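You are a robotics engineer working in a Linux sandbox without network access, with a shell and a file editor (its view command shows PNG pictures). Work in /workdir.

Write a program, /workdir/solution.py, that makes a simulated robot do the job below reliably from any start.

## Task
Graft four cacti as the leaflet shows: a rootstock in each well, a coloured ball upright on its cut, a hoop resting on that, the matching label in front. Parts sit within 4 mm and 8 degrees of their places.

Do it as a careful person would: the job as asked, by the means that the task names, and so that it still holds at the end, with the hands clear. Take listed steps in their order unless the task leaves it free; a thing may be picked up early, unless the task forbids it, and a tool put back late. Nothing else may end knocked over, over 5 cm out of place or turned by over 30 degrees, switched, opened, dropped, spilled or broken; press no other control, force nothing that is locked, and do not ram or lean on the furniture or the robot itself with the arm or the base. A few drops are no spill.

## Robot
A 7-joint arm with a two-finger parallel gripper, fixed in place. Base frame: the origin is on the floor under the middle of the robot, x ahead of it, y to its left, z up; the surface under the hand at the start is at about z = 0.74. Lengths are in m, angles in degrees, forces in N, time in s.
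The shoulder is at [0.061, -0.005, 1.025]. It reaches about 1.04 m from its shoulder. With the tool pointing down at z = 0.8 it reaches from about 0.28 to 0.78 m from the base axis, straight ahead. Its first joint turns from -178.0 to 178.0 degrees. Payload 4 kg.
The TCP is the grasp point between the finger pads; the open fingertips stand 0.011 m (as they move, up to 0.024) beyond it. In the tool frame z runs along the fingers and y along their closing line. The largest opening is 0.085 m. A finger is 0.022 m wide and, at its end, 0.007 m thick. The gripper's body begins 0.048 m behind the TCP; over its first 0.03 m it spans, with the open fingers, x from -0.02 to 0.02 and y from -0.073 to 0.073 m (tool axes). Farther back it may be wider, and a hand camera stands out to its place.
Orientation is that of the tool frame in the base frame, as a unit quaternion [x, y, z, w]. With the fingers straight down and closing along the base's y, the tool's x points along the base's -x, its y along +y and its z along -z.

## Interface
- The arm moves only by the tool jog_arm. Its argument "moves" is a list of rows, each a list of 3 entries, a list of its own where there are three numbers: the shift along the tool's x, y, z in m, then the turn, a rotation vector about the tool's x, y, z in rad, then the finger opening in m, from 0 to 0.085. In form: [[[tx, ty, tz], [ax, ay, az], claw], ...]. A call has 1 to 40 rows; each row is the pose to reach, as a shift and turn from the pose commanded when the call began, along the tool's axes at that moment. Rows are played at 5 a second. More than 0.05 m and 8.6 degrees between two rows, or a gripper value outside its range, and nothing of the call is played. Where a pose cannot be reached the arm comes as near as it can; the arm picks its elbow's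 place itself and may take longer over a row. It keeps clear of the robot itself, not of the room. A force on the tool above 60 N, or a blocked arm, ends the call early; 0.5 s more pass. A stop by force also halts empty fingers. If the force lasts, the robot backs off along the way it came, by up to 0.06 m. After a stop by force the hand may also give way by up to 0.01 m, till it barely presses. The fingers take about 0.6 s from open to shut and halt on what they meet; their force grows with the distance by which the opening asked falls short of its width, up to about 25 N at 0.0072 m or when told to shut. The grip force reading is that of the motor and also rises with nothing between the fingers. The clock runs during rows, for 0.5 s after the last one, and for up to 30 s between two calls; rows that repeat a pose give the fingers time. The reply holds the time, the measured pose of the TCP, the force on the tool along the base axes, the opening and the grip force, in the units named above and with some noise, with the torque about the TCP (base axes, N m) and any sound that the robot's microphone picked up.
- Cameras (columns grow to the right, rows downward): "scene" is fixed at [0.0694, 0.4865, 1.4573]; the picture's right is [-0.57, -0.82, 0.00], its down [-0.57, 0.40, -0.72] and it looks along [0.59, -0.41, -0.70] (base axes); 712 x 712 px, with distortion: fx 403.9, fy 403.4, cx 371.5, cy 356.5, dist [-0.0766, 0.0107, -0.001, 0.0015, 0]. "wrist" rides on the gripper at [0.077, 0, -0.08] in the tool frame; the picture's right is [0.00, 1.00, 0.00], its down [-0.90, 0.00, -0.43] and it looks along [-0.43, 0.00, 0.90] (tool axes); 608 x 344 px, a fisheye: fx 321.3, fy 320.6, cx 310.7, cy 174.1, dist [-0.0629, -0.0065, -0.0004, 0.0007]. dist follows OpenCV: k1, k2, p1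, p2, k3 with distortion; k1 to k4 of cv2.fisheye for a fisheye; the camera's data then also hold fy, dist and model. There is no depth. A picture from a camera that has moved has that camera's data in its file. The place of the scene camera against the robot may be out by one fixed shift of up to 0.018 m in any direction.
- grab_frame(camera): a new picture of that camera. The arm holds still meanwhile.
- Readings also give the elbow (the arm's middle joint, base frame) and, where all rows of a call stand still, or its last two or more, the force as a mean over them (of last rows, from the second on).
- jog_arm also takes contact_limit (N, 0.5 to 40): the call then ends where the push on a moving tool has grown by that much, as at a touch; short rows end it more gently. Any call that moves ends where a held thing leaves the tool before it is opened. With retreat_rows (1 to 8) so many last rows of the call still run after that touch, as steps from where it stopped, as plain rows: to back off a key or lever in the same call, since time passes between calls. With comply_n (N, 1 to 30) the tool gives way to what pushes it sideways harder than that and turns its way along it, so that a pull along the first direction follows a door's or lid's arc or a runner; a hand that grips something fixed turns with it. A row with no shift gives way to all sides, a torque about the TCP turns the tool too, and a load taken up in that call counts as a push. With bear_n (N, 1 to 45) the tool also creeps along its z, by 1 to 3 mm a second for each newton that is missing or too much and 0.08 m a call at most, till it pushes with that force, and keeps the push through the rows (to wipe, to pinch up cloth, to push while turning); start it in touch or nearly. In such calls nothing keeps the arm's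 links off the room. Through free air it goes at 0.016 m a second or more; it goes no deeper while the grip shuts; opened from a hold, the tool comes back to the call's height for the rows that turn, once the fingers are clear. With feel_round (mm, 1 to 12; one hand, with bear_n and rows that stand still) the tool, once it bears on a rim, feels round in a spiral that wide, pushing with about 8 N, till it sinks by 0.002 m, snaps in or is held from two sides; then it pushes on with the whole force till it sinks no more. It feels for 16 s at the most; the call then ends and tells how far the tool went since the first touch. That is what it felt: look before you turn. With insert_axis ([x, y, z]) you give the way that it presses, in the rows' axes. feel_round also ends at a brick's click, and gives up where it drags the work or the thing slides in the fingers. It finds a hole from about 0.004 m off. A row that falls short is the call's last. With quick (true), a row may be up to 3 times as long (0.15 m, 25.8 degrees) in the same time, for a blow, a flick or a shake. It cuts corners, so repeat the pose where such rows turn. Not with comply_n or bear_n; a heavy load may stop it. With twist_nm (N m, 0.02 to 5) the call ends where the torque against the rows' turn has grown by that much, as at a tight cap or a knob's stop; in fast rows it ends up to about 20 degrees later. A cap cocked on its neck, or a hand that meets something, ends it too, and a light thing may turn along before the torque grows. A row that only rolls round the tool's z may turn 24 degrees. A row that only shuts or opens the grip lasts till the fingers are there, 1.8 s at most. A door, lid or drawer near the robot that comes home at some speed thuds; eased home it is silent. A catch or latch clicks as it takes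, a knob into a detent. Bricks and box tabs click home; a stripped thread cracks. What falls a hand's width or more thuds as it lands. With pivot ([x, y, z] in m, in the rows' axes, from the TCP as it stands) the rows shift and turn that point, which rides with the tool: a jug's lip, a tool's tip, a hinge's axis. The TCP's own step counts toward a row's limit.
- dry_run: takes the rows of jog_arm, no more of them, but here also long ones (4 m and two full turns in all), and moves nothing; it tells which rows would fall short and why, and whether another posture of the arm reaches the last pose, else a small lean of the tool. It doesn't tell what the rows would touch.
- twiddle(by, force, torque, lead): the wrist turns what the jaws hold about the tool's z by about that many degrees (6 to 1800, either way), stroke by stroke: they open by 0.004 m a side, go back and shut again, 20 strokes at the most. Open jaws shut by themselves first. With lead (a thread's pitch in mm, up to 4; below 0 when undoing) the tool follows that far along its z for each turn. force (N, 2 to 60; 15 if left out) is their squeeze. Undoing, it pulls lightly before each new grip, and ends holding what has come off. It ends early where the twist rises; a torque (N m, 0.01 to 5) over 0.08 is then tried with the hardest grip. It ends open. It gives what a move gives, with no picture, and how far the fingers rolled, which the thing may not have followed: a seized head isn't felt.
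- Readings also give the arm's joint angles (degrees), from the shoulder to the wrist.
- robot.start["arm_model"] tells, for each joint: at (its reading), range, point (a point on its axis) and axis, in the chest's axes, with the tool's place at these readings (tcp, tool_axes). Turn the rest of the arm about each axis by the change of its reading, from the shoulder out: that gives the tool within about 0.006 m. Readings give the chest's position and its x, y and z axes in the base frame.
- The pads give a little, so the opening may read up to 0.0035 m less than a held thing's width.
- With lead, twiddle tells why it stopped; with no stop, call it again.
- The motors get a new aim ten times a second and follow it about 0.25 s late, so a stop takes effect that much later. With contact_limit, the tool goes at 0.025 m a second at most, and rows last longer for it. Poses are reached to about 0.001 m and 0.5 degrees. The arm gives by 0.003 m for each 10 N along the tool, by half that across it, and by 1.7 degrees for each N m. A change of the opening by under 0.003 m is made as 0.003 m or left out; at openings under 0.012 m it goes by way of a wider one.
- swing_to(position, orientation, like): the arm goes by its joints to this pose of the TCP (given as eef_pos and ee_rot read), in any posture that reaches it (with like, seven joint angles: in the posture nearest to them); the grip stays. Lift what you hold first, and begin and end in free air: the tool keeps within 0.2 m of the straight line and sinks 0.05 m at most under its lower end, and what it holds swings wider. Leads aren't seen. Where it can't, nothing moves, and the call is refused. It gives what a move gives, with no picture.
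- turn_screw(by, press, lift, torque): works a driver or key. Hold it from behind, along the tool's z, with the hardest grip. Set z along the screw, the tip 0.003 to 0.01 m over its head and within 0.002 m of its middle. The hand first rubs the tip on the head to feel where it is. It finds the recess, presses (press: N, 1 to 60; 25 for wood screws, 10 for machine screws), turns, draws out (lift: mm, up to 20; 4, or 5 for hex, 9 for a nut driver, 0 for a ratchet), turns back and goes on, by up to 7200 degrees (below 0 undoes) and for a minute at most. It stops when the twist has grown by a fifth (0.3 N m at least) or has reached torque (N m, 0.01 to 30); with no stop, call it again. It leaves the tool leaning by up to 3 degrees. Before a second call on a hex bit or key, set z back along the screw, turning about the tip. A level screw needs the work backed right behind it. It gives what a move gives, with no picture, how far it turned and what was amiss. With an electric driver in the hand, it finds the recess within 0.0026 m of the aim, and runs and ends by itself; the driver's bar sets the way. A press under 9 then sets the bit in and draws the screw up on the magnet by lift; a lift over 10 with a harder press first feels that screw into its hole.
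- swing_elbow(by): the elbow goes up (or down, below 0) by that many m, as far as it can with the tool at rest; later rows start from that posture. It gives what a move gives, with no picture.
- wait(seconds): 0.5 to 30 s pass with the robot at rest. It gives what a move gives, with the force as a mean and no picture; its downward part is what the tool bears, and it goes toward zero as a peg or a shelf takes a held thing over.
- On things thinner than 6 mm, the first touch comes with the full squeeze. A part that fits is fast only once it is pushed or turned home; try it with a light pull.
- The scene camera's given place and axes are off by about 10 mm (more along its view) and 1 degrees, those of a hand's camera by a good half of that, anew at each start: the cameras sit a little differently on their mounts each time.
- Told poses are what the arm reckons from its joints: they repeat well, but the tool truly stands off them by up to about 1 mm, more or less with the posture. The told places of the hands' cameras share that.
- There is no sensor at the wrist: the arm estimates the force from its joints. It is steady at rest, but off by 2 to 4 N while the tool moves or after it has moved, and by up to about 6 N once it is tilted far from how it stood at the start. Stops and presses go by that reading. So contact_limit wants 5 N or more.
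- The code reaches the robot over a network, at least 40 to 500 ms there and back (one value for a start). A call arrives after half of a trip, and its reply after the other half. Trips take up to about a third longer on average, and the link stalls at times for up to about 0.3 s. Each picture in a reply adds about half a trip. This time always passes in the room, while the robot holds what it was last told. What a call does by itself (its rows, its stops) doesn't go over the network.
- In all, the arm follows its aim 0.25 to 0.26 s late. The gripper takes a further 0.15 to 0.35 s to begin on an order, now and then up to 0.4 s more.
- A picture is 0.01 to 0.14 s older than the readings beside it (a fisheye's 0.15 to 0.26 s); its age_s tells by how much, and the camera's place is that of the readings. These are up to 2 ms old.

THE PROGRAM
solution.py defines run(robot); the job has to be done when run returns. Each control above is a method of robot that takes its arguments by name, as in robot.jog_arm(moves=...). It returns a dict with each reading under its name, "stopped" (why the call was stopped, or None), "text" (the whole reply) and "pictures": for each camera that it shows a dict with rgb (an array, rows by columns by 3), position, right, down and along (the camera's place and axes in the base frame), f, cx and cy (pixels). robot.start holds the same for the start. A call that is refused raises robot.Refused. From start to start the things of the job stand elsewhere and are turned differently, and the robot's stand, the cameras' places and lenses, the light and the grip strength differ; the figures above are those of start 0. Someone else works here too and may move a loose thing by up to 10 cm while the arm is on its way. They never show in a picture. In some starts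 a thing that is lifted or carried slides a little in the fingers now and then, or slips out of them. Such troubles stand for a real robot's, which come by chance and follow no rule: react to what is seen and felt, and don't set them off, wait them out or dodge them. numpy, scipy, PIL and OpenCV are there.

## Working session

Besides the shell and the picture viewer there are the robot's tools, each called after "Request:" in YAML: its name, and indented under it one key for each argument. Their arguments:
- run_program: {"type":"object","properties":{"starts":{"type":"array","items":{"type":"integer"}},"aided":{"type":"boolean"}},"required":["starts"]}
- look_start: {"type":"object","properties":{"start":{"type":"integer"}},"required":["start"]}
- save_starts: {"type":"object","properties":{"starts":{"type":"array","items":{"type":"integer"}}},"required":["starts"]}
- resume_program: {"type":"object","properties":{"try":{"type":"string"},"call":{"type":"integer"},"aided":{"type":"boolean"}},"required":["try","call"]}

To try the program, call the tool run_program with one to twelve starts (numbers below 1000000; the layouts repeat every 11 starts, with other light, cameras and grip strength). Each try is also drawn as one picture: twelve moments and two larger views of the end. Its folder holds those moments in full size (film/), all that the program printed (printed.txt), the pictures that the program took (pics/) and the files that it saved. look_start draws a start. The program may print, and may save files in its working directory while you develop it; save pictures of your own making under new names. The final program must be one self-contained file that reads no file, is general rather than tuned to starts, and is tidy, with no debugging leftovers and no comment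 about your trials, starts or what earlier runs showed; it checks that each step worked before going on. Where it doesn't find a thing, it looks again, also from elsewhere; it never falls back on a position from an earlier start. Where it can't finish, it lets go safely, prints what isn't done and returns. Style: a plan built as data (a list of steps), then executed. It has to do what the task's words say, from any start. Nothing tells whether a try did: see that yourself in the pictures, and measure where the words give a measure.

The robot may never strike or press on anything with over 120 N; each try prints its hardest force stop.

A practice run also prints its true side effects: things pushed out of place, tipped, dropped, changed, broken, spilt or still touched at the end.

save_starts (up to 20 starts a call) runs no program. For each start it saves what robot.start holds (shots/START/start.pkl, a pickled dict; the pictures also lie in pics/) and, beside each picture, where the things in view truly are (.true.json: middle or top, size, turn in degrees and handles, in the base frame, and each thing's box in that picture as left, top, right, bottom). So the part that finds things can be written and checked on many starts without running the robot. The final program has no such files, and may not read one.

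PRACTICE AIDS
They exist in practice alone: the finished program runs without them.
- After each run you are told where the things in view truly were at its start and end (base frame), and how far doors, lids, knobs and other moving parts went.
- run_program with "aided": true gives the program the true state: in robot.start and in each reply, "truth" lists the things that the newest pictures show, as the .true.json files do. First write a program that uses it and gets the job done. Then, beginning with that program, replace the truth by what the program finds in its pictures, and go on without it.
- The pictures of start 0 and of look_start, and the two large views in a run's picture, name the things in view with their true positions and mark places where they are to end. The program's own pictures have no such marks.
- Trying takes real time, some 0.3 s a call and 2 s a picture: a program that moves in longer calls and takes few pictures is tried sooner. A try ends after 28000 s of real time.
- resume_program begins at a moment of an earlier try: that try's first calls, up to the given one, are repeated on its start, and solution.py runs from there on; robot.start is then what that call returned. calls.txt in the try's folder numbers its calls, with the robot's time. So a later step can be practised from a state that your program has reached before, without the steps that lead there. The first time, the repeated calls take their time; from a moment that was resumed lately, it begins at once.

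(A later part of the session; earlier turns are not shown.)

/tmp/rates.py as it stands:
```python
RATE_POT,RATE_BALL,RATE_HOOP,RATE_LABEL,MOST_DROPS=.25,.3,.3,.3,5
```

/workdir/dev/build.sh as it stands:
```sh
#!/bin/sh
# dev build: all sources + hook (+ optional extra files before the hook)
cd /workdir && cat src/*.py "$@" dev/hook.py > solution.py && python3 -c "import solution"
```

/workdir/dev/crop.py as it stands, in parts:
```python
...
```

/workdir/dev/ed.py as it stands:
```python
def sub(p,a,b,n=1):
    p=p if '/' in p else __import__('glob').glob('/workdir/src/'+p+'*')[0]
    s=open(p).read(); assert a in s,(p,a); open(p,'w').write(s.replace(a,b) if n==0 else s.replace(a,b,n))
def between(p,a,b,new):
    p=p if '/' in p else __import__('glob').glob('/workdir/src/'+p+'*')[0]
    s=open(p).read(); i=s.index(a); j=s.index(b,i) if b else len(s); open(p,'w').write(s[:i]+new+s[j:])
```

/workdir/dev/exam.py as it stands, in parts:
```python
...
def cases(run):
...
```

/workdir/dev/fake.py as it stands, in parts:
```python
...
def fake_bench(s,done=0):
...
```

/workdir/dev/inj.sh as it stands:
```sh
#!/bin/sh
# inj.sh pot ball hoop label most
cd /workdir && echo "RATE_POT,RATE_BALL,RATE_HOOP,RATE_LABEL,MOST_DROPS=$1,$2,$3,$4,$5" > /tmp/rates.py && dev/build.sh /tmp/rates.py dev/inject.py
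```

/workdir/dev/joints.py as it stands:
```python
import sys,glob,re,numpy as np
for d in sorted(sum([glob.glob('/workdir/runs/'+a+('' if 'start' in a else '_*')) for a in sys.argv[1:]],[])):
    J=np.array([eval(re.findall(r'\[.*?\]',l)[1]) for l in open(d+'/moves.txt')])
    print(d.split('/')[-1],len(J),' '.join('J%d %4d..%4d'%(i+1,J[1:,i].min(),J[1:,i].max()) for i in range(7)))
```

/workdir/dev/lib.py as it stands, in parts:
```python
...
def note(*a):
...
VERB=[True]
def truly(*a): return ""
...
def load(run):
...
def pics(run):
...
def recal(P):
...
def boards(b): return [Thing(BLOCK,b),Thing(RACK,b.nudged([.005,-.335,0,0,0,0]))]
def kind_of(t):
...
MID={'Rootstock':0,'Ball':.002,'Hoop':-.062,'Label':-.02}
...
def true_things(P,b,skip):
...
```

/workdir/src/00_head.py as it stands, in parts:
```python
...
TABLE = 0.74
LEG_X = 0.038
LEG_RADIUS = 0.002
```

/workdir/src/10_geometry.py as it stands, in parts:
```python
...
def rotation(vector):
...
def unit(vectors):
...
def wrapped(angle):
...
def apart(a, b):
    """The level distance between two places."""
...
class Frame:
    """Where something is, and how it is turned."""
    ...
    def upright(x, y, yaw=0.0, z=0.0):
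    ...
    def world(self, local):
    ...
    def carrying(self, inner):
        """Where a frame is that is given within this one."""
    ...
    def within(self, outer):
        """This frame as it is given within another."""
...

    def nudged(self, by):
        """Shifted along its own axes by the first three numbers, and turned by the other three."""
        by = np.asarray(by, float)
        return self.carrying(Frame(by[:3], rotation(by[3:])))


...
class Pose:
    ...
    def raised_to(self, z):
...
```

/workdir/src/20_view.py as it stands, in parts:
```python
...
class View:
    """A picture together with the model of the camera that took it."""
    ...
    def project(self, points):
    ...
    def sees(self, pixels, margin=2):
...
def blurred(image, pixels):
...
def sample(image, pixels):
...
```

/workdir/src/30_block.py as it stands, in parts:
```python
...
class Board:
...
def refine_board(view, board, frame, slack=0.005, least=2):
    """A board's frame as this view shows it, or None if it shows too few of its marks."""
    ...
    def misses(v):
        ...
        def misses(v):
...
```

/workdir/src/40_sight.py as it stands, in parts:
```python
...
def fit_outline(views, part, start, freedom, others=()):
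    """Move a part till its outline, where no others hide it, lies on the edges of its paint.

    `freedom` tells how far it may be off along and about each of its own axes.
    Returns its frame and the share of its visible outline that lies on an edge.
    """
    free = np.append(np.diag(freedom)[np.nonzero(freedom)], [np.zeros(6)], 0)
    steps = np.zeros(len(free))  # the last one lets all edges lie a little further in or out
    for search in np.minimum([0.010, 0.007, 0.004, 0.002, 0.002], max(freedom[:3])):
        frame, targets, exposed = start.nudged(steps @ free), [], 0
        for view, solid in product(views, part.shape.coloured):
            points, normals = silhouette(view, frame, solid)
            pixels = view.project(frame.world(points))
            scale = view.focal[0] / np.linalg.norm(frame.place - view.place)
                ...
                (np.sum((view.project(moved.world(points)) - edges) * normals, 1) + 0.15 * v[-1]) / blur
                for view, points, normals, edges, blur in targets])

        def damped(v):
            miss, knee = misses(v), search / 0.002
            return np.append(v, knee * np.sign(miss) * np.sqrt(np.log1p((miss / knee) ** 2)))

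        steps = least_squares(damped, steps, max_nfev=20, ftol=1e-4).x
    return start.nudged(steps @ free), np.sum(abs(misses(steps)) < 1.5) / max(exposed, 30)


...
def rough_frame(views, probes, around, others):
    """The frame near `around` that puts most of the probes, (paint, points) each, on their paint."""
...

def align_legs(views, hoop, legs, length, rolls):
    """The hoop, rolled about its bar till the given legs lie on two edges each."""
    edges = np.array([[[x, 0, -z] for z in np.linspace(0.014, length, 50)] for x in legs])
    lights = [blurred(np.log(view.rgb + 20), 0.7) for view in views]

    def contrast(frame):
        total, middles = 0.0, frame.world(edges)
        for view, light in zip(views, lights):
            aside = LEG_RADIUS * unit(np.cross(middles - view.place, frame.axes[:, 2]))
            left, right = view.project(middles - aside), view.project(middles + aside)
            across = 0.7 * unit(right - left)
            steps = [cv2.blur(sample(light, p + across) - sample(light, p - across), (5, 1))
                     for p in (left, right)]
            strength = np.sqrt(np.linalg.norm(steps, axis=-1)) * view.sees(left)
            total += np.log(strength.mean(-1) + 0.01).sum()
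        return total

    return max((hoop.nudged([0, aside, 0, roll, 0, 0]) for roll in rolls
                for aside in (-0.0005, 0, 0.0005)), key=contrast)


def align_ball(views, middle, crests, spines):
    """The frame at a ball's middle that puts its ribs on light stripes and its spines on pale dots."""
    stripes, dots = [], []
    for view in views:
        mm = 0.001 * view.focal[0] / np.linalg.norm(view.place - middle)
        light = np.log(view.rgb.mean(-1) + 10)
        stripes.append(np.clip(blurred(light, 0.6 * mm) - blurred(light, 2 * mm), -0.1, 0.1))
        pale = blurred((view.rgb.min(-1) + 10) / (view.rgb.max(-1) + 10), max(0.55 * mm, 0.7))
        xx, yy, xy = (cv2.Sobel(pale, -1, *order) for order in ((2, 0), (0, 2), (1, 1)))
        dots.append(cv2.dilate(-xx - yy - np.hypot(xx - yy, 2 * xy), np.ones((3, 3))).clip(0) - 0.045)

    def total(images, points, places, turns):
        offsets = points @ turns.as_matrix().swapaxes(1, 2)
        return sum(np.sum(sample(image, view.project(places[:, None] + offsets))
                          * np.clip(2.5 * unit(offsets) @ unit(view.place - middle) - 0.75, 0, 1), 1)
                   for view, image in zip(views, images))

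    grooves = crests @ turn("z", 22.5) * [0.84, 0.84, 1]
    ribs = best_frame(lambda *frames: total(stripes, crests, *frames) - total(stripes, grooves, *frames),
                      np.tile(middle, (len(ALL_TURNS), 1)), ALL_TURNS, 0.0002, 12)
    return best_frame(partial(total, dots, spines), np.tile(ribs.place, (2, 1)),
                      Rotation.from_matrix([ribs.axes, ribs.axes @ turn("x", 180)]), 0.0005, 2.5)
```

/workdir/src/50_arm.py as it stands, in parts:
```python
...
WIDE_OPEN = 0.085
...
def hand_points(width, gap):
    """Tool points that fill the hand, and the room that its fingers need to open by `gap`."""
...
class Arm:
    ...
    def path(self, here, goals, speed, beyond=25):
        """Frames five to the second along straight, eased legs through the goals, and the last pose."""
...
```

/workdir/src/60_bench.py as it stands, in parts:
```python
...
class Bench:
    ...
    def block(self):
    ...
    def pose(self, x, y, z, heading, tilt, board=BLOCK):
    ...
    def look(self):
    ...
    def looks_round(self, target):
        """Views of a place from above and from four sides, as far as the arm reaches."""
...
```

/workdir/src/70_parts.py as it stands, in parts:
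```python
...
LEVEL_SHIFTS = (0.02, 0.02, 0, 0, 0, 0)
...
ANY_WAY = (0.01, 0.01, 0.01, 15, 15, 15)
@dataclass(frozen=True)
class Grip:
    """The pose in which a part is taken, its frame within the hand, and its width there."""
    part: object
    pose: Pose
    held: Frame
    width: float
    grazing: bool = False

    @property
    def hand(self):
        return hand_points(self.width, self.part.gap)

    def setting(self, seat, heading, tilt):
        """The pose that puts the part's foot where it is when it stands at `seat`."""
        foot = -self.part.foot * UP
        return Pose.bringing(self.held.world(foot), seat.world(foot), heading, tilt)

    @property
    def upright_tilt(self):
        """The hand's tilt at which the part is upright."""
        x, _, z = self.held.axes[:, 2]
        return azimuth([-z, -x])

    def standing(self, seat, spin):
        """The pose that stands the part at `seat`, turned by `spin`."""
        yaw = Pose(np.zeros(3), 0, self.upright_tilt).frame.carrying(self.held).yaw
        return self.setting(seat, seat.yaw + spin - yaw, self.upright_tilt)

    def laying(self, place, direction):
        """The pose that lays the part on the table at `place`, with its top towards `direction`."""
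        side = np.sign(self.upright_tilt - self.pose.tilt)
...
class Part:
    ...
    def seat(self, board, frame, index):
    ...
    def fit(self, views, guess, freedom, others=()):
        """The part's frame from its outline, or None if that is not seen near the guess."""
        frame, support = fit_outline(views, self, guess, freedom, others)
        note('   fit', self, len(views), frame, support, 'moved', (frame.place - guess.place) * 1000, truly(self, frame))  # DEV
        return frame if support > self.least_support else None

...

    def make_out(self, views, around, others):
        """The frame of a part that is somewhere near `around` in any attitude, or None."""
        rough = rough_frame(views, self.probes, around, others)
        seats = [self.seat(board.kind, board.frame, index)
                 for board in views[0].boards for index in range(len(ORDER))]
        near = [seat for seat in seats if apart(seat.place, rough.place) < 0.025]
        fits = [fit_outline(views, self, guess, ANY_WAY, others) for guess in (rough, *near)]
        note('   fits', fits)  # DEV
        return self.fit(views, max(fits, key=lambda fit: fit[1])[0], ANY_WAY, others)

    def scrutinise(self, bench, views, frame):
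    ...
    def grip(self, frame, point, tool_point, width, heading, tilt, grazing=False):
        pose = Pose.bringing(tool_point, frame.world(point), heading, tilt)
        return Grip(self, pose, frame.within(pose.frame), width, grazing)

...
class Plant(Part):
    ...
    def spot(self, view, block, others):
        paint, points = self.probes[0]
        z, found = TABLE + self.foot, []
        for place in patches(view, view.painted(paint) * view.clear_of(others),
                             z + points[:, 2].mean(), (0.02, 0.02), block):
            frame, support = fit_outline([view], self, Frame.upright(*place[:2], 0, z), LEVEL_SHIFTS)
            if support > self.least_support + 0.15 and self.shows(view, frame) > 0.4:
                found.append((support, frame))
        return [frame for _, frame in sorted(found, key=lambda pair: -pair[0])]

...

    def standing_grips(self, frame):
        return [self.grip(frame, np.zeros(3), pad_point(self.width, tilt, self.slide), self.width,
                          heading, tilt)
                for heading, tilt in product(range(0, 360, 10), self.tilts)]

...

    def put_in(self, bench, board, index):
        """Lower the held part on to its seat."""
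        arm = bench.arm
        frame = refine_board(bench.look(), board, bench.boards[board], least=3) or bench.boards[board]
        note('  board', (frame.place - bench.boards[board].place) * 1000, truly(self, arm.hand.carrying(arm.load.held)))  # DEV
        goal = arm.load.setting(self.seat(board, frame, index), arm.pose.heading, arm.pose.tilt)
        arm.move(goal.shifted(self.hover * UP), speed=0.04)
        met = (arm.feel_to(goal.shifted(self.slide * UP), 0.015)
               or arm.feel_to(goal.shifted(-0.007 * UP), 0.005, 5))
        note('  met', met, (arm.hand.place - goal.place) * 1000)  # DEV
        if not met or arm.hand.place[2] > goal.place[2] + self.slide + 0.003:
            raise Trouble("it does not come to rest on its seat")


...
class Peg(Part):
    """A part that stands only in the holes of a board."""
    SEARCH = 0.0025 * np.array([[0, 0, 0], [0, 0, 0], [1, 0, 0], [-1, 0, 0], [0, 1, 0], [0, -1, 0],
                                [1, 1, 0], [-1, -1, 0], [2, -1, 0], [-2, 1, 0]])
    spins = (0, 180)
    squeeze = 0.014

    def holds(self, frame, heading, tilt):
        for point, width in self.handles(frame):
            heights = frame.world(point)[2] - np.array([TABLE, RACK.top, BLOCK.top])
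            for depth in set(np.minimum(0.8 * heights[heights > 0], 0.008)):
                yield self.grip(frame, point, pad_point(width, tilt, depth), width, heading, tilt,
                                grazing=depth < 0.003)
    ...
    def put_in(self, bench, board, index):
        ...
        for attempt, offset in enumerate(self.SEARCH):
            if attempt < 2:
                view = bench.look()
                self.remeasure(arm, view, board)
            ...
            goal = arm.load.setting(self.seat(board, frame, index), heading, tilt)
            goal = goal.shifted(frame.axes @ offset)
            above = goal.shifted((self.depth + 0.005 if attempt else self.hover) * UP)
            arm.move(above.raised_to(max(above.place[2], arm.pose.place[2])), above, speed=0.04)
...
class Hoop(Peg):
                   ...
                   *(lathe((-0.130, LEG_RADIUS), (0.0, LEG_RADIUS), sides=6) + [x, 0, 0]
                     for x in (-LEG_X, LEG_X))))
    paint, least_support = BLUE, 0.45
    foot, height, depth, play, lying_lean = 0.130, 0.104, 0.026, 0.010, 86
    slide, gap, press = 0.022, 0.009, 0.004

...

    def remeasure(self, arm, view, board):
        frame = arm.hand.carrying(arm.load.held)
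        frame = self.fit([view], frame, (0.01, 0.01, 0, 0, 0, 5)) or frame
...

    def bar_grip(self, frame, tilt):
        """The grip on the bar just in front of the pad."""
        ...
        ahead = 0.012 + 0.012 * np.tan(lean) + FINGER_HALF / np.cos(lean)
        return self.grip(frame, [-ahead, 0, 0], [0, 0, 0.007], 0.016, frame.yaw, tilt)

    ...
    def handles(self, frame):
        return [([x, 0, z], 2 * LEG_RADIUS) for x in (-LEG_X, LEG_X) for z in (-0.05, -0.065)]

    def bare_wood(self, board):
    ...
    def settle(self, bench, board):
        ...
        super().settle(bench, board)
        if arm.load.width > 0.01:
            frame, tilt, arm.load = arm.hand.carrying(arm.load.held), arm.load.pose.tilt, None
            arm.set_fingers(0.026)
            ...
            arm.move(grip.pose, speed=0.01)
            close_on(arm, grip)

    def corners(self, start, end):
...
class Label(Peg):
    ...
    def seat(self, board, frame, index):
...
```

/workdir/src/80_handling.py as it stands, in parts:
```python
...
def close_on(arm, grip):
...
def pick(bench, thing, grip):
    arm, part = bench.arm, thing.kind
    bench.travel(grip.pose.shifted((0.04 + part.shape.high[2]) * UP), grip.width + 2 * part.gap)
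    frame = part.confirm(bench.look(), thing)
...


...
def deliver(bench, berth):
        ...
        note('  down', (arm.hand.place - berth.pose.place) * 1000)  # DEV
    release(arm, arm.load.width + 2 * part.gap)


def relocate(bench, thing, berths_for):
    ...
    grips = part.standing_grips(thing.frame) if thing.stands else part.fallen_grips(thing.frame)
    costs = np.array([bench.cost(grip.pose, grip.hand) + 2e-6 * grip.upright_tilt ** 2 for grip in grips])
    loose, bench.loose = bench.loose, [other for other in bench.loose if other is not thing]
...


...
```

```bash
cd /workdir && python3 dev/sum.py 019; python3 dev/joints.py 019
```

```text
019_start100 | r4@31 DROP | r4@58 ex:rootstock l1/0 e1 | r3@85 DROP | r3@115 ex:rootstock l2/0 e2 | r3@122 DROP | r3@152 ex:rootstock l84/84 e1 | r3@184 ex:ball l2/0 e1 | r3@188 DROP | r3@220 ex:rootstock l84/84 e1 | r2@258 ex:rootstock l2/0 e1 | r1@281 it is no longer there | r1@306 ex:rootstock l3/0 e1 | r3@335 DROP | r3@365 ex:rootstock l6/37 e32 | no way rootstock  | it can't be reached | r3@373 no way rootstock  | it can't be reached | r3@381 no way rootstock  | it can't be reached | r3@389 no way rootstock  | it can't be reached | 
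019_start102 | r4@31 DROP | r4@60 ex:rootstock l1/0 e2 | r3@87 DROP | r1@121 it is no longer there | r1@145 ex:rootstock l2/0 e2 | b4@240 DROP | b4@285 ex:ball l1/0 e1 | b4@292 LEFT | b4@332 ex:ball l178/180 e2 | no way orange ball  | b4@336 DROP | b4@379 ex:ball l174/180 e3 | no way orange ball  | b4@426 ex:ball l90/89 e1 | b4@429 DROP | b4@475 ex:ball l50/52 e1 | b4@523 ex:ball l2/0 e1 | h3@605 miss28 | l3@702 LEFT | l3@737 ex:label l90/90 e1 | no way pink label  | l3@739 the fingers did not close on it | l3@771 ex:label l90/90 e0 | no way pink label  | l3@801 ex:label l90/90 e1 | l4@803 LEFT | l4@834 ex:label l90/90 e0 | no way pink label  | l4@871 ex:label none | l4@962 ex:label l90/90 e0 | 
019_start119 | r3@52 DROP | r3@80 ex:rootstock l1/0 e2 | r1@128 it is no longer there | r1@154 ex:rootstock l4/0 e1 | b2@207 DROP | b2@250 ex:ball l1/0 e0 | b2@257 DROP | b2@303 ex:ball l1/0 e1 | b2@310 DROP | b2@355 ex:ball l0/0 e1 | b4@385 DROP | b4@430 ex:ball l2/0 e1 | 
019_start9 | r3@48 it is no longer there | r3@76 ex:rootstock l2/0 e1 | r1@128 DROP | r1@158 ex:rootstock l2/0 e1 | r1@164 LEFT | r1@193 ex:rootstock l86/84 e2 | no way rootstock  | r1@230 ex:rootstock l86/84 e1 | r1@266 ex:rootstock l1/0 e1 | r1@272 DROP | r1@302 ex:rootstock l1/0 e2 | r1@308 DROP | r1@339 ex:rootstock l2/0 e2 | h1@459 miss29 | h4@534 DROP | h4@562 ex:hoop l87/90 e2 | h4@572 miss26 | h4@579 miss26 | miss26 | miss26 | miss26 | miss26 | miss26 | miss26 | miss26 | miss26 | it does not find its holes | DROP | h4@644 ex:hoop none | h4@678 it is not found standing | ...
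019_start100 416 J1  -59..  51 J2   15..  70 J3  -66..  61 J4   13.. 124 J5  -47..  67 J6   20.. 105 J7 -163.. 150
019_start102 724 J1 -115..  50 J2    4..  68 J3  -77..  62 J4   22.. 126 J5  -63..  49 J6   19.. 100 J7 -175.. 164
019_start119 486 J1  -54..  49 J2    8..  73 J3  -56..  65 J4   23.. 120 J5  -48..  52 J6   19.. 106 J7 -175.. 151
019_start9 669 J1  -80..  57 J2    9..  71 J3  -59..  67 J4   25.. 115 J5  -50..  63 J6   21.. 102 J7 -175.. 159
```

```bash
cd /workdir && export OMP_NUM_THREADS=1; python3 dev/exam.py @365 019_start100; grep -n -B3 -A2 "examined rootstock" runs/019_start100/out.txt | tail -7 | cut -c1-250
```

```text
   fits [(F(0.5696 -0.2479 0.8021 y89.7 l35.3), np.float64(0.7406417112299465)), (F(0.5776 -0.2325 0.7763 y-0.0 l6.6), np.float64(0.8986486486486487))]
   fit rootstock 5 F(0.5775 -0.2326 0.7758 y-3.8 l5.9) 0.46919431279620855 moved [-0.0825 -0.1197 -0.5205] 
019_start100@365 rootstock sup 0.87 lean 6 | true at [-0.008 -0.056  0.803] tilt 37 err [ -8.5 -15.4  27.2]
--
267-  [pic 365]
268-   fits [(F(0.5696 -0.2479 0.8021 y86.7 l35.3), np.float64(0.7354497354497355)), (F(0.5776 -0.2325 0.7763 y-0.0 l6.6), np.float64(0.8986486486486487))]
269-   fit rootstock 5 F(0.5775 -0.2326 0.7758 y-3.8 l5.9) 0.4692 moved [-0.083 -0.12  -0.52 ] TRUE-est [ -8.5 -15.4  27.2] yaw -140.0 tilt 37
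270:  examined rootstock [ 0.573 -0.264  0.77 ] F(0.5775 -0.2326 0.7758 y-3.8 l5.9) TRUE-est [ -8.5 -15.4  27.2] yaw -140.0 tilt 37
271-== the rootstock at well 3
272-  no way rootstock F(0.5775 -0.2326 0.7850 y-3.8 l0.0) 0
```

View /workdir/v/m1.png

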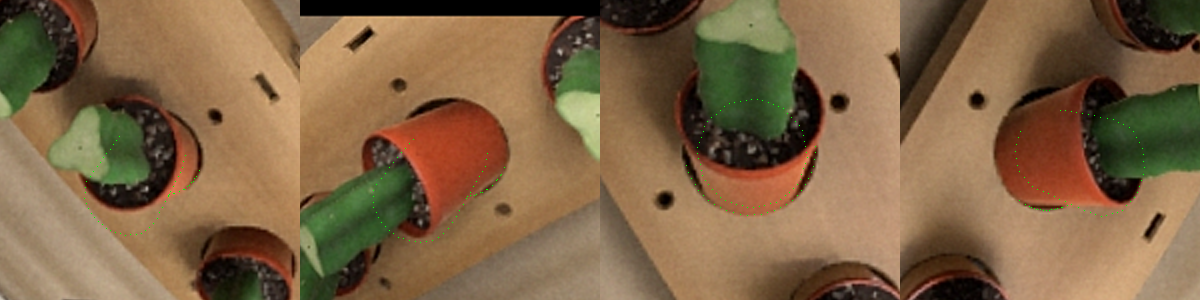

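```bash
cd /workdir && export OMP_NUM_THREADS=1; awk '/pic 562/,/pic 600/' runs/019_start9/out.txt | grep -v "fit \(root\|.* ball\|.* label\)" | cut -c1-220 | head -40; python3 dev/exam.py @644 019_start9; cp v/m1.png v/m2.png; python3 dev/crop.py 0 0 608 344 2 1.2 019_start9:572,579
```

```text
  [pic 562]
   fit hoop 5 F(0.5442 -0.4040 0.7842 y-17.0 l59.9) 0.6403 moved [12.082 -2.028 -2.378] TRUE-est [-2.  -9.2 27.9] yaw -17.0 tilt 90
   fit hoop 5 F(0.5441 -0.4040 0.7828 y-17.1 l82.5) 0.8067 moved [-0.222 -0.261 -0.968] TRUE-est [-0.4 -1.5  6.3] yaw -17.0 tilt 90
  examined hoop [ 0.532 -0.401  0.77 ] F(0.5440 -0.4039 0.7823 y-17.1 l87.1) TRUE-est [-0.6 -1.   1.8] yaw -17.0 tilt 90
== the hoop at well 4
  relocate hoop F(0.5440 -0.4039 0.7823 y-17.1 l87.1) P(0.5676 -0.4556 0.8020 h72.7 t-40.0) 0.004 0.0162 P(0.4933 -0.4455 0.8327 h255.8 t47.1) (2,)
  [pic 564]
  grazed [-0.105 -0.251 -5.092] [2.4, -0.7, 2.6]
  width 0.0047 26.5 [2.1, -0.8, 3.2]
  carry lift 0.13 P(0.5676 -0.4556 0.9270 h72.7 t-40.0) P(0.4933 -0.4455 0.9270 h255.8 t47.1)
  [pic 572]
   fit hoop 1 F(0.5238 -0.4759 0.9261 y170.5 l0.1) 0.0667 moved [-1.302  0.232  0.002] TRUE-est [ 1.3  2.9 -0.1] yaw 165.0 tilt 5
  board [0. 0. 0.] TRUE-est [-0.1  2.7 -0.1] yaw 165.0 tilt 5
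  !! missed [-0.174 -0.324 25.653] [1.6, -1.0, 2.1]
  settle [-0.237  0.    -0.218]
  [pic 579]
   fit hoop 1 F(0.5238 -0.4774 0.9261 y169.9 l1.3) 0.0667 moved [-0.35   1.065  0.024] TRUE-est [ 1.   2.  -0.1] yaw 165.0 tilt 5
  board [0. 0. 0.] TRUE-est [ 0.7  2.9 -0.1] yaw 165.0 tilt 5
  !! missed [ 0.379 -0.178 25.995] [1.0, -1.5, 2.8]
  !! missed [ 0.018 -0.136 25.795] [2.9, -1.2, 2.5]
  !! missed [ 0.039  0.079 25.795] [1.4, 0.0, 3.2]
  !! missed [ 0.036 -0.239 25.895] [2.9, -1.3, 2.8]
  !! missed [ 0.122 -0.318 25.995] [2.3, -0.6, 2.9]
  !! missed [-0.224 -0.196 25.695] [1.8, -1.2, 2.5]
  !! missed [ 0.582 -0.161 25.895] [2.4, -0.5, 2.8]
  !! missed [-0.199 -0.432 25.795] [2.1, -0.2, 3.1]
  !! missed [ 0.357  0.275 25.795] [2.3, -0.9, 2.3]
  TROUBLE it does not find its holes
  carry lift 0.052 P(0.4884 -0.4443 0.9153 h255.8 t47.1) P(0.4934 -0.4455 0.9153 h255.8 t48.5)
  !! DROP hoop 4 F(0.4934 -0.4455 0.8838 y75.8 l131.5)
  [pic 614]
  [pic 618]
   fit hoop 2 F(0.5773 -0.1606 0.8805 y-10.3 l0.0) 0.8803 moved [0.055 0.185 0.488] TRUE-est [-0.3 -0.4 -0.5] yaw -11.0 tilt 0
   fit hoop 2 F(0.5916 -0.0832 0.8808 y-10.3 l0.0) 0.819 moved [-0.077 -1.169  0.771] TRUE-est [ 0.4 -0.8 -0.8] yaw -10.0 tilt 0
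   fit hoop 2 F(0.6060 -0.0031 0.8807 y-10.3 l0.0) 0.7965 moved [-0.058  0.283  0.666] TRUE-est [ 0.  -0.9 -0.7] yaw -11.0 tilt 0
  [pic 620]
  rack F(0.0049 -0.3346 0.0000 y0.1 l0.0)
  !! missing hoop
  [pic 622]
  [pic 625]
   fit hoop 5 F(0.4372 -0.5838 0.7608 y83.8 l102.5) 0.5155038759689923 moved [ -2.414  -15.6872  -0.7229] 
   fit hoop 5 F(0.4386 -0.5833 0.7594 y83.5 l160.5) 0.6910569105691057 moved [ 1.2737  0.3577 -0.9743] 
019_start9@644 hoop sup 0.69 lean 160 | true at [-0.061 -0.501  0.819] tilt 161 err [-0.1  0.7  1.2]
```

View /workdir/v/m1.png

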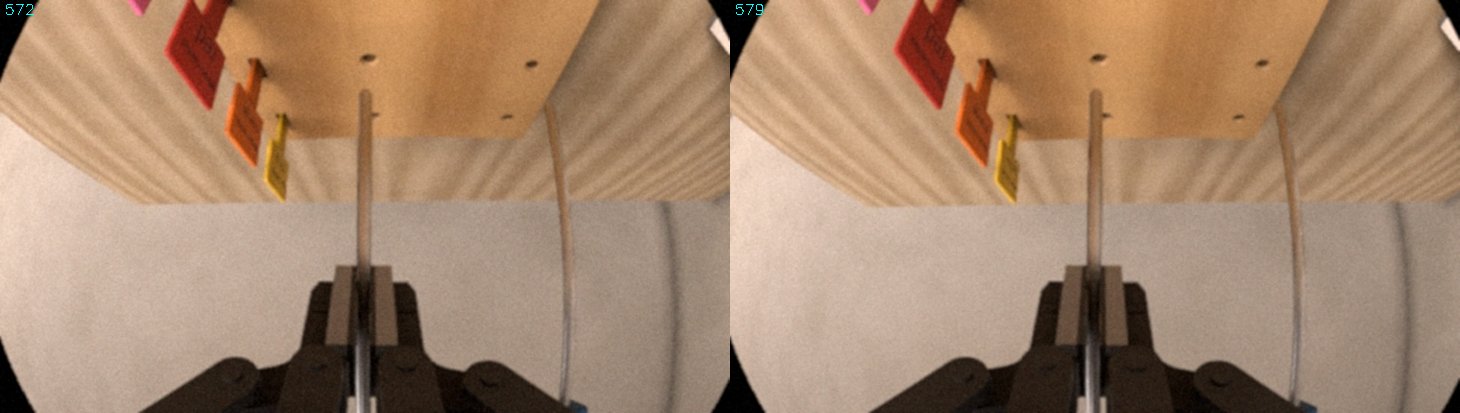

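View /workdir/v/m2.png

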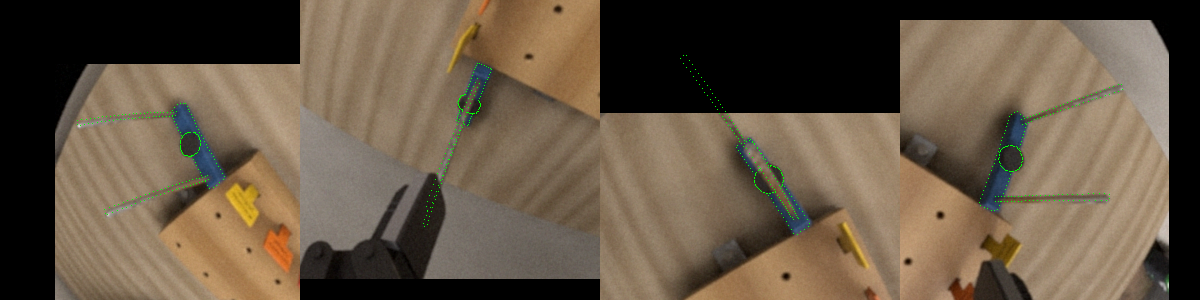

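```bash
cd /workdir && export OMP_NUM_THREADS=1; awk '/pic 737/,/pic 975/' runs/019_start102/out.txt | grep -v "fit\|pic\|rack\|missing" | cut -c1-200 | head -50; python3 dev/exam.py label 019_start102
```

```text
  examined pink label [ 0.474 -0.139  0.77 ] F(0.4770 -0.1434 0.7410 y-16.9 l90.0) TRUE-est [0.2 0.6 0. ] yaw -107.0 tilt 90
== the pink label at well 3
  no way pink label F(0.4770 -0.1434 0.7410 y-16.9 l90.0) 9
  relocate pink label F(0.4770 -0.1434 0.7410 y-16.9 l90.0) P(0.4394 -0.1320 0.7655 h-16.9 t-5.0) 0.012 0.0306 P(0.3905 -0.1076 0.7655 h82.4 t-5.0) ()
  grazed [ 0.743  0.    -0.566] [-1.5, -1.6, 2.2]
  width 0.0 26.2 [-0.6, -0.2, 6.3]
  TROUBLE the fingers did not close on it
  examined pink label [ 0.472 -0.136  0.77 ] F(0.4788 -0.1385 0.7410 y-17.7 l90.0) TRUE-est [0.2 0.4 0. ] yaw -108.0 tilt 90
== the pink label at well 3
  no way pink label F(0.4788 -0.1385 0.7410 y-17.7 l90.0) 8
  relocate pink label F(0.4788 -0.1385 0.7410 y-17.7 l90.0) P(0.4414 -0.1266 0.7655 h-17.7 t-5.0) 0.012 0.0308 P(0.3905 -0.1076 0.7655 h82.4 t-5.0) ()
  grazed [ 0.307 -0.34  -0.366] [-0.7, -1.8, 3.5]
  width 0.0122 35.9 [-1.4, -0.4, 4.3]
  carry lift 0.044 P(0.4417 -0.1269 0.8091 h-17.8 t-5.0) P(0.3905 -0.1076 0.8095 h82.4 t-5.0)
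  down [-0.377  0.41  -0.266]
  examined pink label [ 0.391 -0.074  0.77 ] F(0.3950 -0.0688 0.7410 y82.6 l90.0) TRUE-est [ 0.6 -0.3  0. ] yaw -8.0 tilt 90
== the orange label at well 4
  relocate pink label F(0.3950 -0.0688 0.7410 y82.6 l90.0) P(0.3964 -0.0584 0.7636 h82.6 t-50.0) 0.034 0.0231 P(0.4018 -0.5058 0.8126 h-10.1 t40.0) (3,)
  grazed [-0.252 -0.041 -0.852] [-1.6, -0.7, 3.6]
  width 0.0339 36.3 [-1.4, -1.2, 5.7]
  carry lift 0.068 P(0.3961 -0.0584 0.8307 h82.9 t-49.9) P(0.4018 -0.5058 0.8566 h-10.1 t40.0)
  [call 809] None stopped in row 31: the held thing left the tool; the commanded pose is now the measured one
  TROUBLE it slipped out of the fingers
  examined pink label [ 0.383 -0.498  0.77 ] F(0.3883 -0.5011 0.7410 y0.4 l90.0) TRUE-est [-0.3  0.2  0. ] yaw -90.0 tilt 90
== the orange label at well 4
  no way pink label F(0.3883 -0.5011 0.7410 y0.4 l90.0) 69
  relocate pink label F(0.3883 -0.5011 0.7410 y0.4 l90.0) P(0.3543 -0.5013 0.7670 h180.4 t25.0) 0.012 0.0275 P(0.3499 -0.2969 0.7670 h236.5 t25.0) ()
  grazed [-0.175 -0.501 -0.463] [-1.2, -1.4, 3.3]
  width 0.0122 35.7 [-0.8, -1.0, 3.1]
  carry lift 0.044 P(0.3541 -0.5018 0.8105 h180.4 t25.0) P(0.3499 -0.2969 0.8110 h236.5 t25.0)
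  down [-0.113  0.648  0.037]
  examined pink label [ 0.364 -0.27   0.77 ] None None
== the orange label at well 4
  relocate orange label F(0.4329 -0.4607 0.8020 y-10.1 l0.0) P(0.4364 -0.4411 0.8171 h-100.1 t19.0) 0.002 0.0093 P(0.4976 -0.2083 0.8231 h-100.1 t19.0) (3,)
  width 0.0026 30.1 [-1.1, -1.3, 3.2]
  carry lift 0.044 P(0.4364 -0.4411 0.8611 h259.9 t19.0) P(0.4976 -0.2083 0.8671 h-100.1 t19.0)
  board [-0.417  0.235  0.   ] TRUE-est [0.3 0.  0.3] yaw -100.0 tilt 0
  met False [ 0.121 -0.167  4.029]
  examined pink label [ 0.382 -0.275  0.77 ] F(0.3682 -0.2681 0.7410 y57.7 l90.0) TRUE-est [0.5 0.  0. ] yaw -32.0 tilt 90
== the pink label at well 3
  relocate pink label F(0.3682 -0.2681 0.7410 y57.7 l90.0) P(0.3739 -0.2592 0.7636 h57.7 t-50.0) 0.034 0.0249 P(0.4015 -0.5059 0.8126 h-10.1 t40.0) (3,)
  grazed [ 0.749  0.281 -1.052] [-1.6, -1.4, 4.1]
  width 0.0339 35.9 [0.3, -2.1, 5.2]
  carry lift 0.068 P(0.3746 -0.2589 0.8305 h57.7 t-50.2) P(0.4015 -0.5059 0.8566 h-10.1 t40.0)
  board [0. 0. 0.] TRUE-est [ 0.   0.8 -1.4] yaw -100.0 tilt 2
  met False [ 0.154 -0.323  3.224]
== the pink label at well 3
  relocate pink label F(0.4239 -0.5098 0.8020 y-10.0 l0.0) P(0.4274 -0.4901 0.8171 h-100.0 t19.0) 0.002 0.0093 P(0.5116 -0.1296 0.8231 h-100.1 t19.0) (2,)
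  width 0.0026 30.1 [-1.6, -0.4, 2.1]
  carry lift 0.044 P(0.4274 -0.4901 0.8611 h260.0 t19.0) P(0.5116 -0.1296 0.8671 h-100.1 t19.0)
019_start102@737 pink label sup 0.92 lean 90 | true at [-0.117 -0.037  0.741] tilt 90 err [0.2 0.6 0. ]
019_start102@771 pink label sup 0.93 lean 90 | true at [-0.116 -0.032  0.741] tilt 90 err [0.2 0.4 0. ]
019_start102@801 pink label sup 0.94 lean 90 | true at [-0.19  -0.001  0.741] tilt 90 err [ 0.6 -0.3  0. ]
019_start102@834 pink label sup 0.93 lean 90 | true at [-0.142 -0.411  0.741] tilt 90 err [-0.3  0.2  0. ]
019_start102@871 pink label sup 0.95 lean 90 | true at [-0.19  -0.2    0.741] tilt 90 err [0.4 0.1 0. ]
019_start102@962 pink label sup 0.95 lean 90 | true at [-0.19  -0.2    0.741] tilt 90 err [0.5 0.  0. ]
```

View /workdir/v/m1.png

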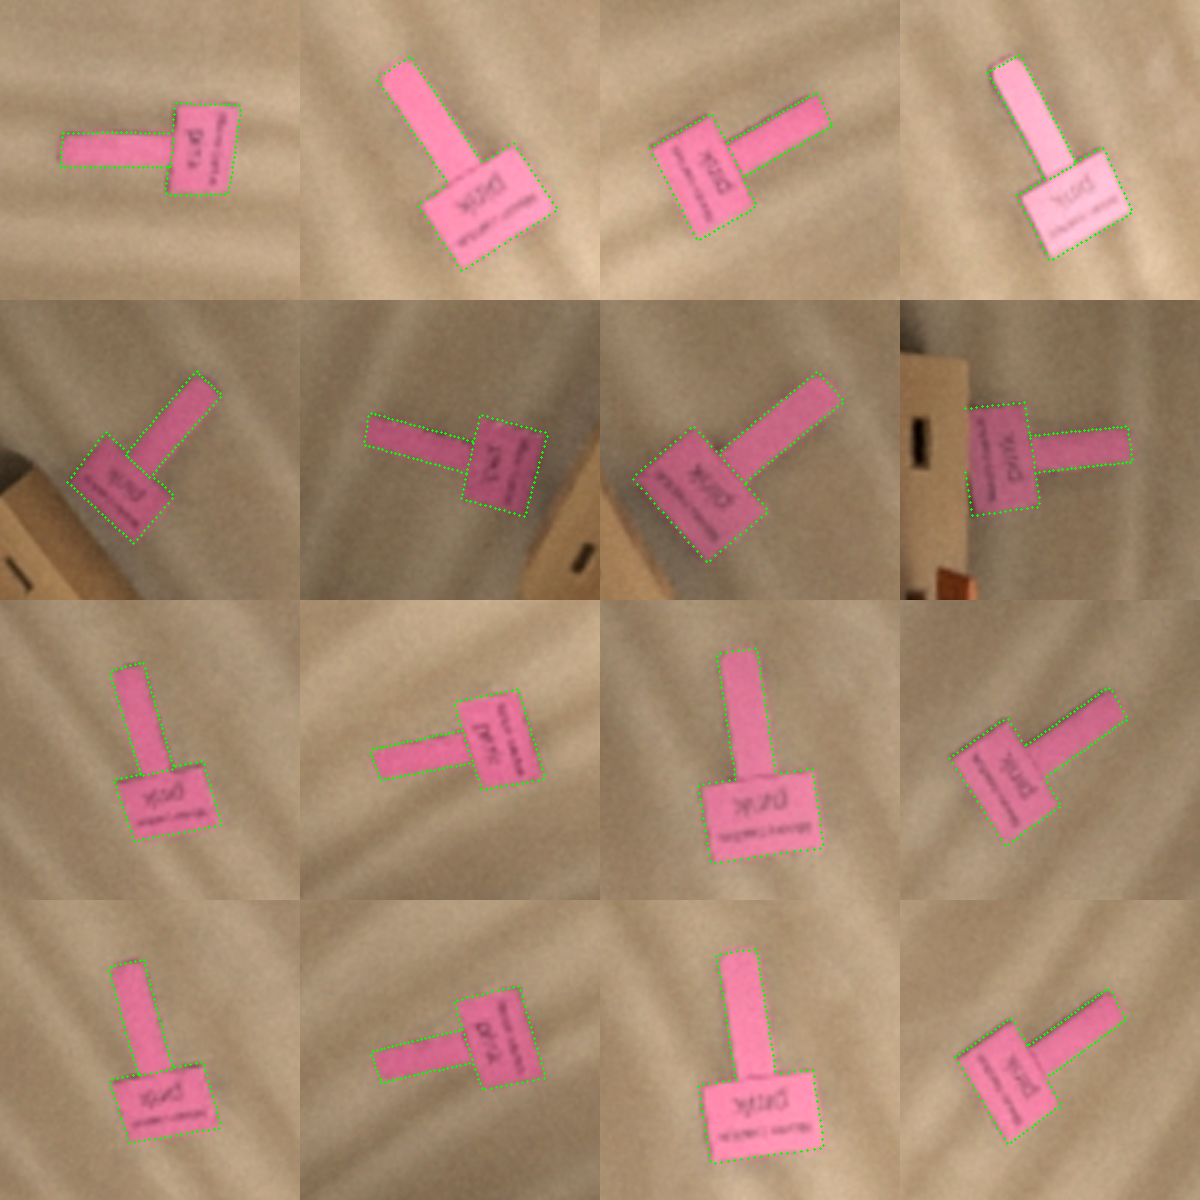

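```bash
cd /workdir && export OMP_NUM_THREADS=1; grep -B6 "None None" runs/019_start102/out.txt | cut -c1-150; grep -B4 "examined hoop.*None" runs/019_start9/out.txt | cut -c1-150 | head -12; cat > dev/cover.py <<'E'
exec(open('/workdir/dev/lib.py').read()); exec(open('/workdir/dev/fake.py').read())
rows={}
for s in (1,3,7):
    b=fake_bench(s); b.looks=lambda poses,beyond=0: poses
    for x in np.arange(.3,-.36,-.05):
        rows.setdefault(round(x,2),[]).append(''.join(str(len(b.looks_round(b.block.world([x,y,.77])))) for y in np.arange(.6,-.61,-.05)))
for x,r in rows.items(): print('%5.2f'%x,*r,sep='  ')
E
python3 dev/cover.py
```

```text
  [pic 862]
  [pic 866]
  [pic 869]
  [pic 871]
   fits [(F(0.3671 -0.2694 0.7427 y-33.7 l84.4), np.float64(0.3544973544973545))]
   fit pink label 5 F(0.3676 -0.2697 0.7430 y-35.3 l83.3) 0.3275 moved [ 0.469 -0.364  0.317] TRUE-est [1.3 1.3 0.4] yaw -32.0 tilt 90
  examined pink label [ 0.364 -0.27   0.77 ] None None
  [pic 638]
  [pic 641]
  [pic 644]
   fit hoop 5 F(0.4366 -0.5841 0.7607 y84.1 l90.7) 0.403 moved [ -2.437 -16.954  -5.062] TRUE-est [-63.3 -12.3  57.6] yaw 84.0 tilt 161
  examined hoop [ 0.439 -0.564  0.77 ] None None
--
  [pic 775]
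  [pic 778]
  [pic 781]
   fit hoop 5 F(0.3988 -0.2328 0.7870 y-109.3 l87.6) 0.3569 moved [-0.019 -0.185  4.082] TRUE-est [-30.2   7.6  -1.5] yaw -124.0 tilt 87
  examined hoop [ 0.419 -0.222  0.77 ] None None
 0.30  0004455555544550000000000  0000004454555544550000000  0000000044555440000000000
 0.25  4444444455555455400000000  0000444444445555544500000  0000044445555545540000000
 0.20  4455555555555544545000000  0044445455545555444554000  0005444444555554455400000
 0.15  4545455555555555545400000  0544545555555555554455400  0444455555555555544544000
 0.10  4555555555555555555544000  5455445555555555555455540  4445455555555555555545400
 0.05  4555555555555555555555000  4455555555555555555554555  4555455555555555554555440
 0.00  5555555555555555554545400  4545555555555555555555545  4455555555555555555554555
-0.05  5555555555555555555555500  4545555555555555555555555  4555555555555555555555544
-0.10  5555555555555555555554550  5455555555555555555555554  5455555555555555555555544
-0.15  5555555555555555555554450  5555555555555555555555554  5555555555555555555555555
-0.20  5555555555555555555554444  5555555555555555555555554  5555555555555555555555554
-0.25  5555554455444555555555544  5555555555455444555555555  5555555555555555555555555
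-0.30  5555554554554455555555444  5555555545554544555555555  5555555544455454555555555
-0.35  5555455454444455555555454  5555555545444444455555555  5555555454555454555555555
```

```bash
cd /workdir && export OMP_NUM_THREADS=1; cat > /tmp/e.py <<'E'
exec(open('/workdir/dev/ed.py').read())
sub('40','''    Returns its frame and the share of its visible outline that lies on an edge.
''','''    Returns its frame, and how much of its visible outline lies on an edge: as a share and in points.
''')
sub('40','''    return start.nudged(steps @ free), np.sum(abs(misses(steps)) < 1.5) / max(exposed, 30)
''','''    matched = np.sum(abs(misses(steps)) < 1.5)
    return start.nudged(steps @ free), matched / max(exposed, 30), matched
''')
sub('70','frame, support = fit_outline(views','frame, support, _ = fit_outline(views')
sub('70','''            frame, support = fit_outline([view], self, Frame.upright(*place[:2], 0, z), LEVEL_SHIFTS)
''','''            frame, support, _ = fit_outline([view], self, Frame.upright(*place[:2], 0, z), LEVEL_SHIFTS)
''')
sub('70','''        near = [seat for seat in seats if apart(seat.place, rough.place) < 0.025]
        fits = [fit_outline(views, self, guess, ANY_WAY, others) for guess in (rough, *near)]
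        note('   fits', fits)  # DEV
        return self.fit(views, max(fits, key=lambda fit: fit[1])[0], ANY_WAY, others)
''','''        guesses = [*(rough.nudged([0, 0, 0, 0, 0, spin]) for spin in (0, 60, 120)),
                   *(seat for seat in seats if apart(seat.place, rough.place) < 0.025)]
        fits = [fit_outline(views, self, guess, ANY_WAY, others) for guess in guesses]
        note('   fits', fits)  # DEV
        return self.fit(views, max(fits, key=lambda fit: fit[2])[0], ANY_WAY, others)
''')
between('40','def align_legs','def align_ball','''def align_legs(views, hoops, legs, span):
    """Of several frames of a hoop, the one in which the legs lie on two edges each along a span."""
    edges = np.array([[[x, 0, -z] for z in np.linspace(*span, 50)] for x in legs])
    lights = [blurred(np.log(view.rgb + 20), 0.7) for view in views]

    def contrast(frame):
        total, middles = 0.0, frame.world(edges)
        for view, light in zip(views, lights):
            aside = LEG_RADIUS * unit(np.cross(middles - view.place, frame.axes[:, 2]))
            left, right = view.project(middles - aside), view.project(middles + aside)
            across = 0.7 * unit(right - left)
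            steps = [cv2.blur(sample(light, p + across) - sample(light, p - across), (5, 1))
                     for p in (left, right)]
            strength = np.sqrt(np.linalg.norm(steps, axis=-1)) * view.sees(left)
            total += np.log(strength.mean(-1) + 0.01).sum()
        return total

    return max(hoops, key=contrast)


''')
sub('10','''    def nudged(self, by):
        """Shifted along its own axes by the first three numbers, and turned by the other three."""
        by = np.asarray(by, float)
        return self.carrying(Frame(by[:3], rotation(by[3:])))
''','''    def nudged(self, by, pivot=np.zeros(3)):
        """Shifted along its own axes by the first three numbers, and turned by the other three."""
        axes = rotation(by[3:])
        return self.carrying(Frame(pivot - axes @ pivot + by[:3], axes))
''')
between('70','''    def make_out(self, views, around, others):
        frame = rough_frame''','    def bar_grip','''    def rolled(self, frame, rolls):
        return [frame.nudged([0, aside, 0, roll, 0, 0]) for roll in rolls for aside in (-0.0005, 0, 0.0005)]

    def make_out(self, views, around, others):
        frame = rough_frame(views, self.probes, around, others)
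        for rolls in (np.arange(0, 360, 0.7), np.arange(0, 360, 0.7), np.arange(-5, 5, 0.2)):
            frame, support, _ = fit_outline(views, self, frame, (0.01, 0.01, 0.01, 0, 15, 15), others)
            frame = align_legs(views, self.rolled(frame, rolls), LEGS, (0.014, 0.095))
            note('   fit', self, len(views), frame, support)  # DEV
        return frame if support > self.least_support else None

    def remeasure(self, view, frame, grip):
        if grip.width == self.width:
            frame = self.fit([view], frame, (0.01, 0.01, 0, 0, 0, 5)) or frame
            return align_legs([view], self.rolled(frame, np.arange(-7, 7.01, 0.2)), [-LEG_X], (0.014, 0.124))
        hoops = [frame.nudged(step * self.looseness(grip)[0] + [x, 0, 0, roll, 0, 0], grip.point)
                 for step in np.arange(-3, 3.1, 0.25) for roll in range(-6, 7) for x in (-3e-4, 0, 3e-4)]
        return align_legs([view], hoops, LEGS, (0.012 - grip.point[2], 0.126))

    def looseness(self, grip):
        if grip.width == self.width:
            return super().looseness(grip)
        across, swung = np.array([[0, 0.003, 0, 0, 0, 0], [0, 0, 0, 0, 0, 2.5]])
        return np.array([swung, across] if grip.point[0] else [across, swung])

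''')
sub('70','''        return self.grip(frame, [-ahead, 0, 0], [0, 0, 0.007], 0.016, frame.yaw, tilt)''','''        return self.grip(frame, [-ahead, 0, 0], [0, 0, 0.007], self.width, frame.yaw, tilt)''')
sub('70','''    slide, gap, press = 0.022, 0.009, 0.004''','''    width, slide, gap, press = 0.016, 0.022, 0.009, 0.004''')
sub('70','''        return [([x, 0, z], 2 * LEG_RADIUS) for x in (-LEG_X, LEG_X) for z in (-0.05, -0.065)]
''','''        """Both legs where they lie level, or one of them."""
        sides = [0, *LEGS] if abs(frame.axes[2, 0]) < 0.05 else LEGS
        return [([x, 0, z], 2 * (LEG_X + LEG_RADIUS - abs(x))) for x in sides for z in (-0.05, -0.065)]
''')
sub('70','''        if arm.load.width > 0.01:
            frame, tilt''','''        if arm.load.width == self.width:
            frame, tilt''')
sub('70','''                     for x in (-LEG_X, LEG_X))))''','''                     for x in LEGS)))''')
sub('00','LEG_X = 0.038\n','LEG_X = 0.038\nLEGS = (-LEG_X, LEG_X)\n')
between('70','''    def remeasure(self, arm, view, board):
        """The camera''','    def standing_grips','''    def remeasure(self, view, frame, grip):
        """The camera sees a held label edge on, which tells nothing."""
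        return frame

''')
between('70','''class Grip:''','    def setting','''class Grip:
    """The pose in which a part is taken, its frame within the hand, and where it is gripped."""
    part: object
    pose: Pose
    held: Frame
    point: np.ndarray
    width: float
    grazing: bool = False

    @property
    def opening(self):
        return min(self.width + 2 * self.part.gap, WIDE_OPEN)

    @property
    def hand(self):
        return hand_points(self.width, (self.opening - self.width) / 2)

    @property
    def doubt(self):
        """The cost of a grip that is shallow, off the part's middle, or awkward to bring upright."""
        return 0.008 * self.grazing + 0.01 * (abs(self.point[0]) == LEG_X) + 2e-6 * self.upright_tilt ** 2

''')
sub('70','return Grip(self, pose, frame.within(pose.frame), width, grazing)','return Grip(self, pose, frame.within(pose.frame), np.array(point, float), width, grazing)')
between('70','''    SEARCH = 0.0025''','    spins = (0, 180)','''    SEARCH = [(0, 0), *sorted(product(range(-3, 4), range(-2, 3)), key=np.linalg.norm)[:23]]
''')
between('70','''    def put_in(self, bench, board, index):
        """Feel the held''','''            above = goal''','''    def looseness(self, grip):
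        """A small step in each of the two ways in which the part may be off in the fingers."""
        return 0.003 * np.eye(2, 6)

    def put_in(self, bench, board, index):
        """Feel the held part into its holes."""
        arm, tilt = bench.arm, bench.arm.pose.tilt
        for attempt, steps in enumerate(self.SEARCH):
            if attempt < 2:
                view = bench.look()
                seen = self.remeasure(view, arm.hand.carrying(arm.load.held), arm.load)
                arm.load = replace(arm.load, held=seen.within(arm.hand))
                frame = refine_board(view, board, bench.boards[board]) or bench.boards[board]
                note('  board', (frame.place - bench.boards[board].place) * 1000, seen, truly(self, seen))  # DEV
                askew = wrapped(2 * (seen.yaw - frame.yaw)) / 2
                heading = arm.pose.heading - askew * (abs(askew) > 1)
            supposed = arm.load.held.nudged(steps @ self.looseness(arm.load), arm.load.point)
            swung = wrapped(arm.hand.carrying(supposed).yaw - arm.hand.carrying(arm.load.held).yaw)
            goal = replace(arm.load, held=supposed).setting(self.seat(board, frame, index), heading - swung, tilt)
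''')
sub('80','grip.width + 2 * part.gap)','grip.opening)')
sub('80','arm.load.width + 2 * part.gap','arm.load.opening')
sub('80','2e-6 * grip.upright_tilt ** 2','grip.doubt')
sub('80','''    close_on(arm, grip)
    if isinstance''','''        grip = replace(grip, held=frame.within(arm.hand))
    close_on(arm, grip)
    if isinstance''')
E
python3 /tmp/e.py; cat > dev/exams.py <<'E'
# replay examine with jittered places; prints only the bad ones
exec(open('/workdir/dev/exam.py').read().split('def job')[0])
def job(run,key,n):
    cv2.setNumThreads(1); VERB[0]=False
    L,P=pics(run); m,b,bal=recal(P); out=[]; dice=np.random.default_rng(1)
    for part,place,ps in cases(run):
        if isinstance(part,Ball) or key not in str(part)+'@%d'%ps[-1]: continue
        Q=[p for p in P if p['i'] in ps]; V=[View(p['pic'],m,bal,boards(b)) for p in Q]
        T=[t for p in Q for t in p['truth'] if kind_of(t)==part and apart(np.array(t['centre']),place)<0.10]
        if not T: continue
        t=min(T,key=lambda t:apart(np.array(t['centre']),place)-(t['tilt']>5)); O=true_things(Q,b,t); r=[]; bad=0
        for k in range(n):
            f=part.make_out(V,place+dice.normal(0,.003,3),O)
            if f:
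                e=np.linalg.norm(np.array(t['centre'])-f.world([0,0,MID[type(part).__name__]]))*1000; r.append('%.0f/%.1f'%(f.lean,e)); bad+=e>3 or abs(f.lean-t['tilt'])>4.5
            else: r.append('none'); bad+=1
        out.append((bad,'%s@%d %s tilt %d %s'%(run,ps[-1],part,t['tilt'],r)))
    return out
runs=sorted(os.path.basename(d) for a in sys.argv[3:] for d in glob.glob('/workdir/runs/'+a+('' if 'start' in a else '_*')))
import multiprocessing as mp
with mp.Pool(2) as pool: R=sum(pool.starmap(job,[(r,sys.argv[1],int(sys.argv[2])) for r in runs],1),[])
print(len(R),'cases',sum(b for b,_ in R),'bad',*[m for b,m in R if b],sep='\n')
E
time python3 dev/exams.py @ 2 015 016 019
```

```text
38
cases
0
bad
real	1m35.984s
user	2m26.638s
sys	0m1.313s
```

```bash
cd /workdir && export OMP_NUM_THREADS=1; python3 - <<'E'
exec(open('/workdir/dev/ed.py').read())
sub('80','''        grip = replace(grip, held=frame.within(arm.hand))
''','''        grip = replace(grip, held=frame.within(pose.raised_to(arm.hand.place[2]).frame))
''')
E
dev/inj.sh 0 0 .6 0 5
```

```text
(no output)
```

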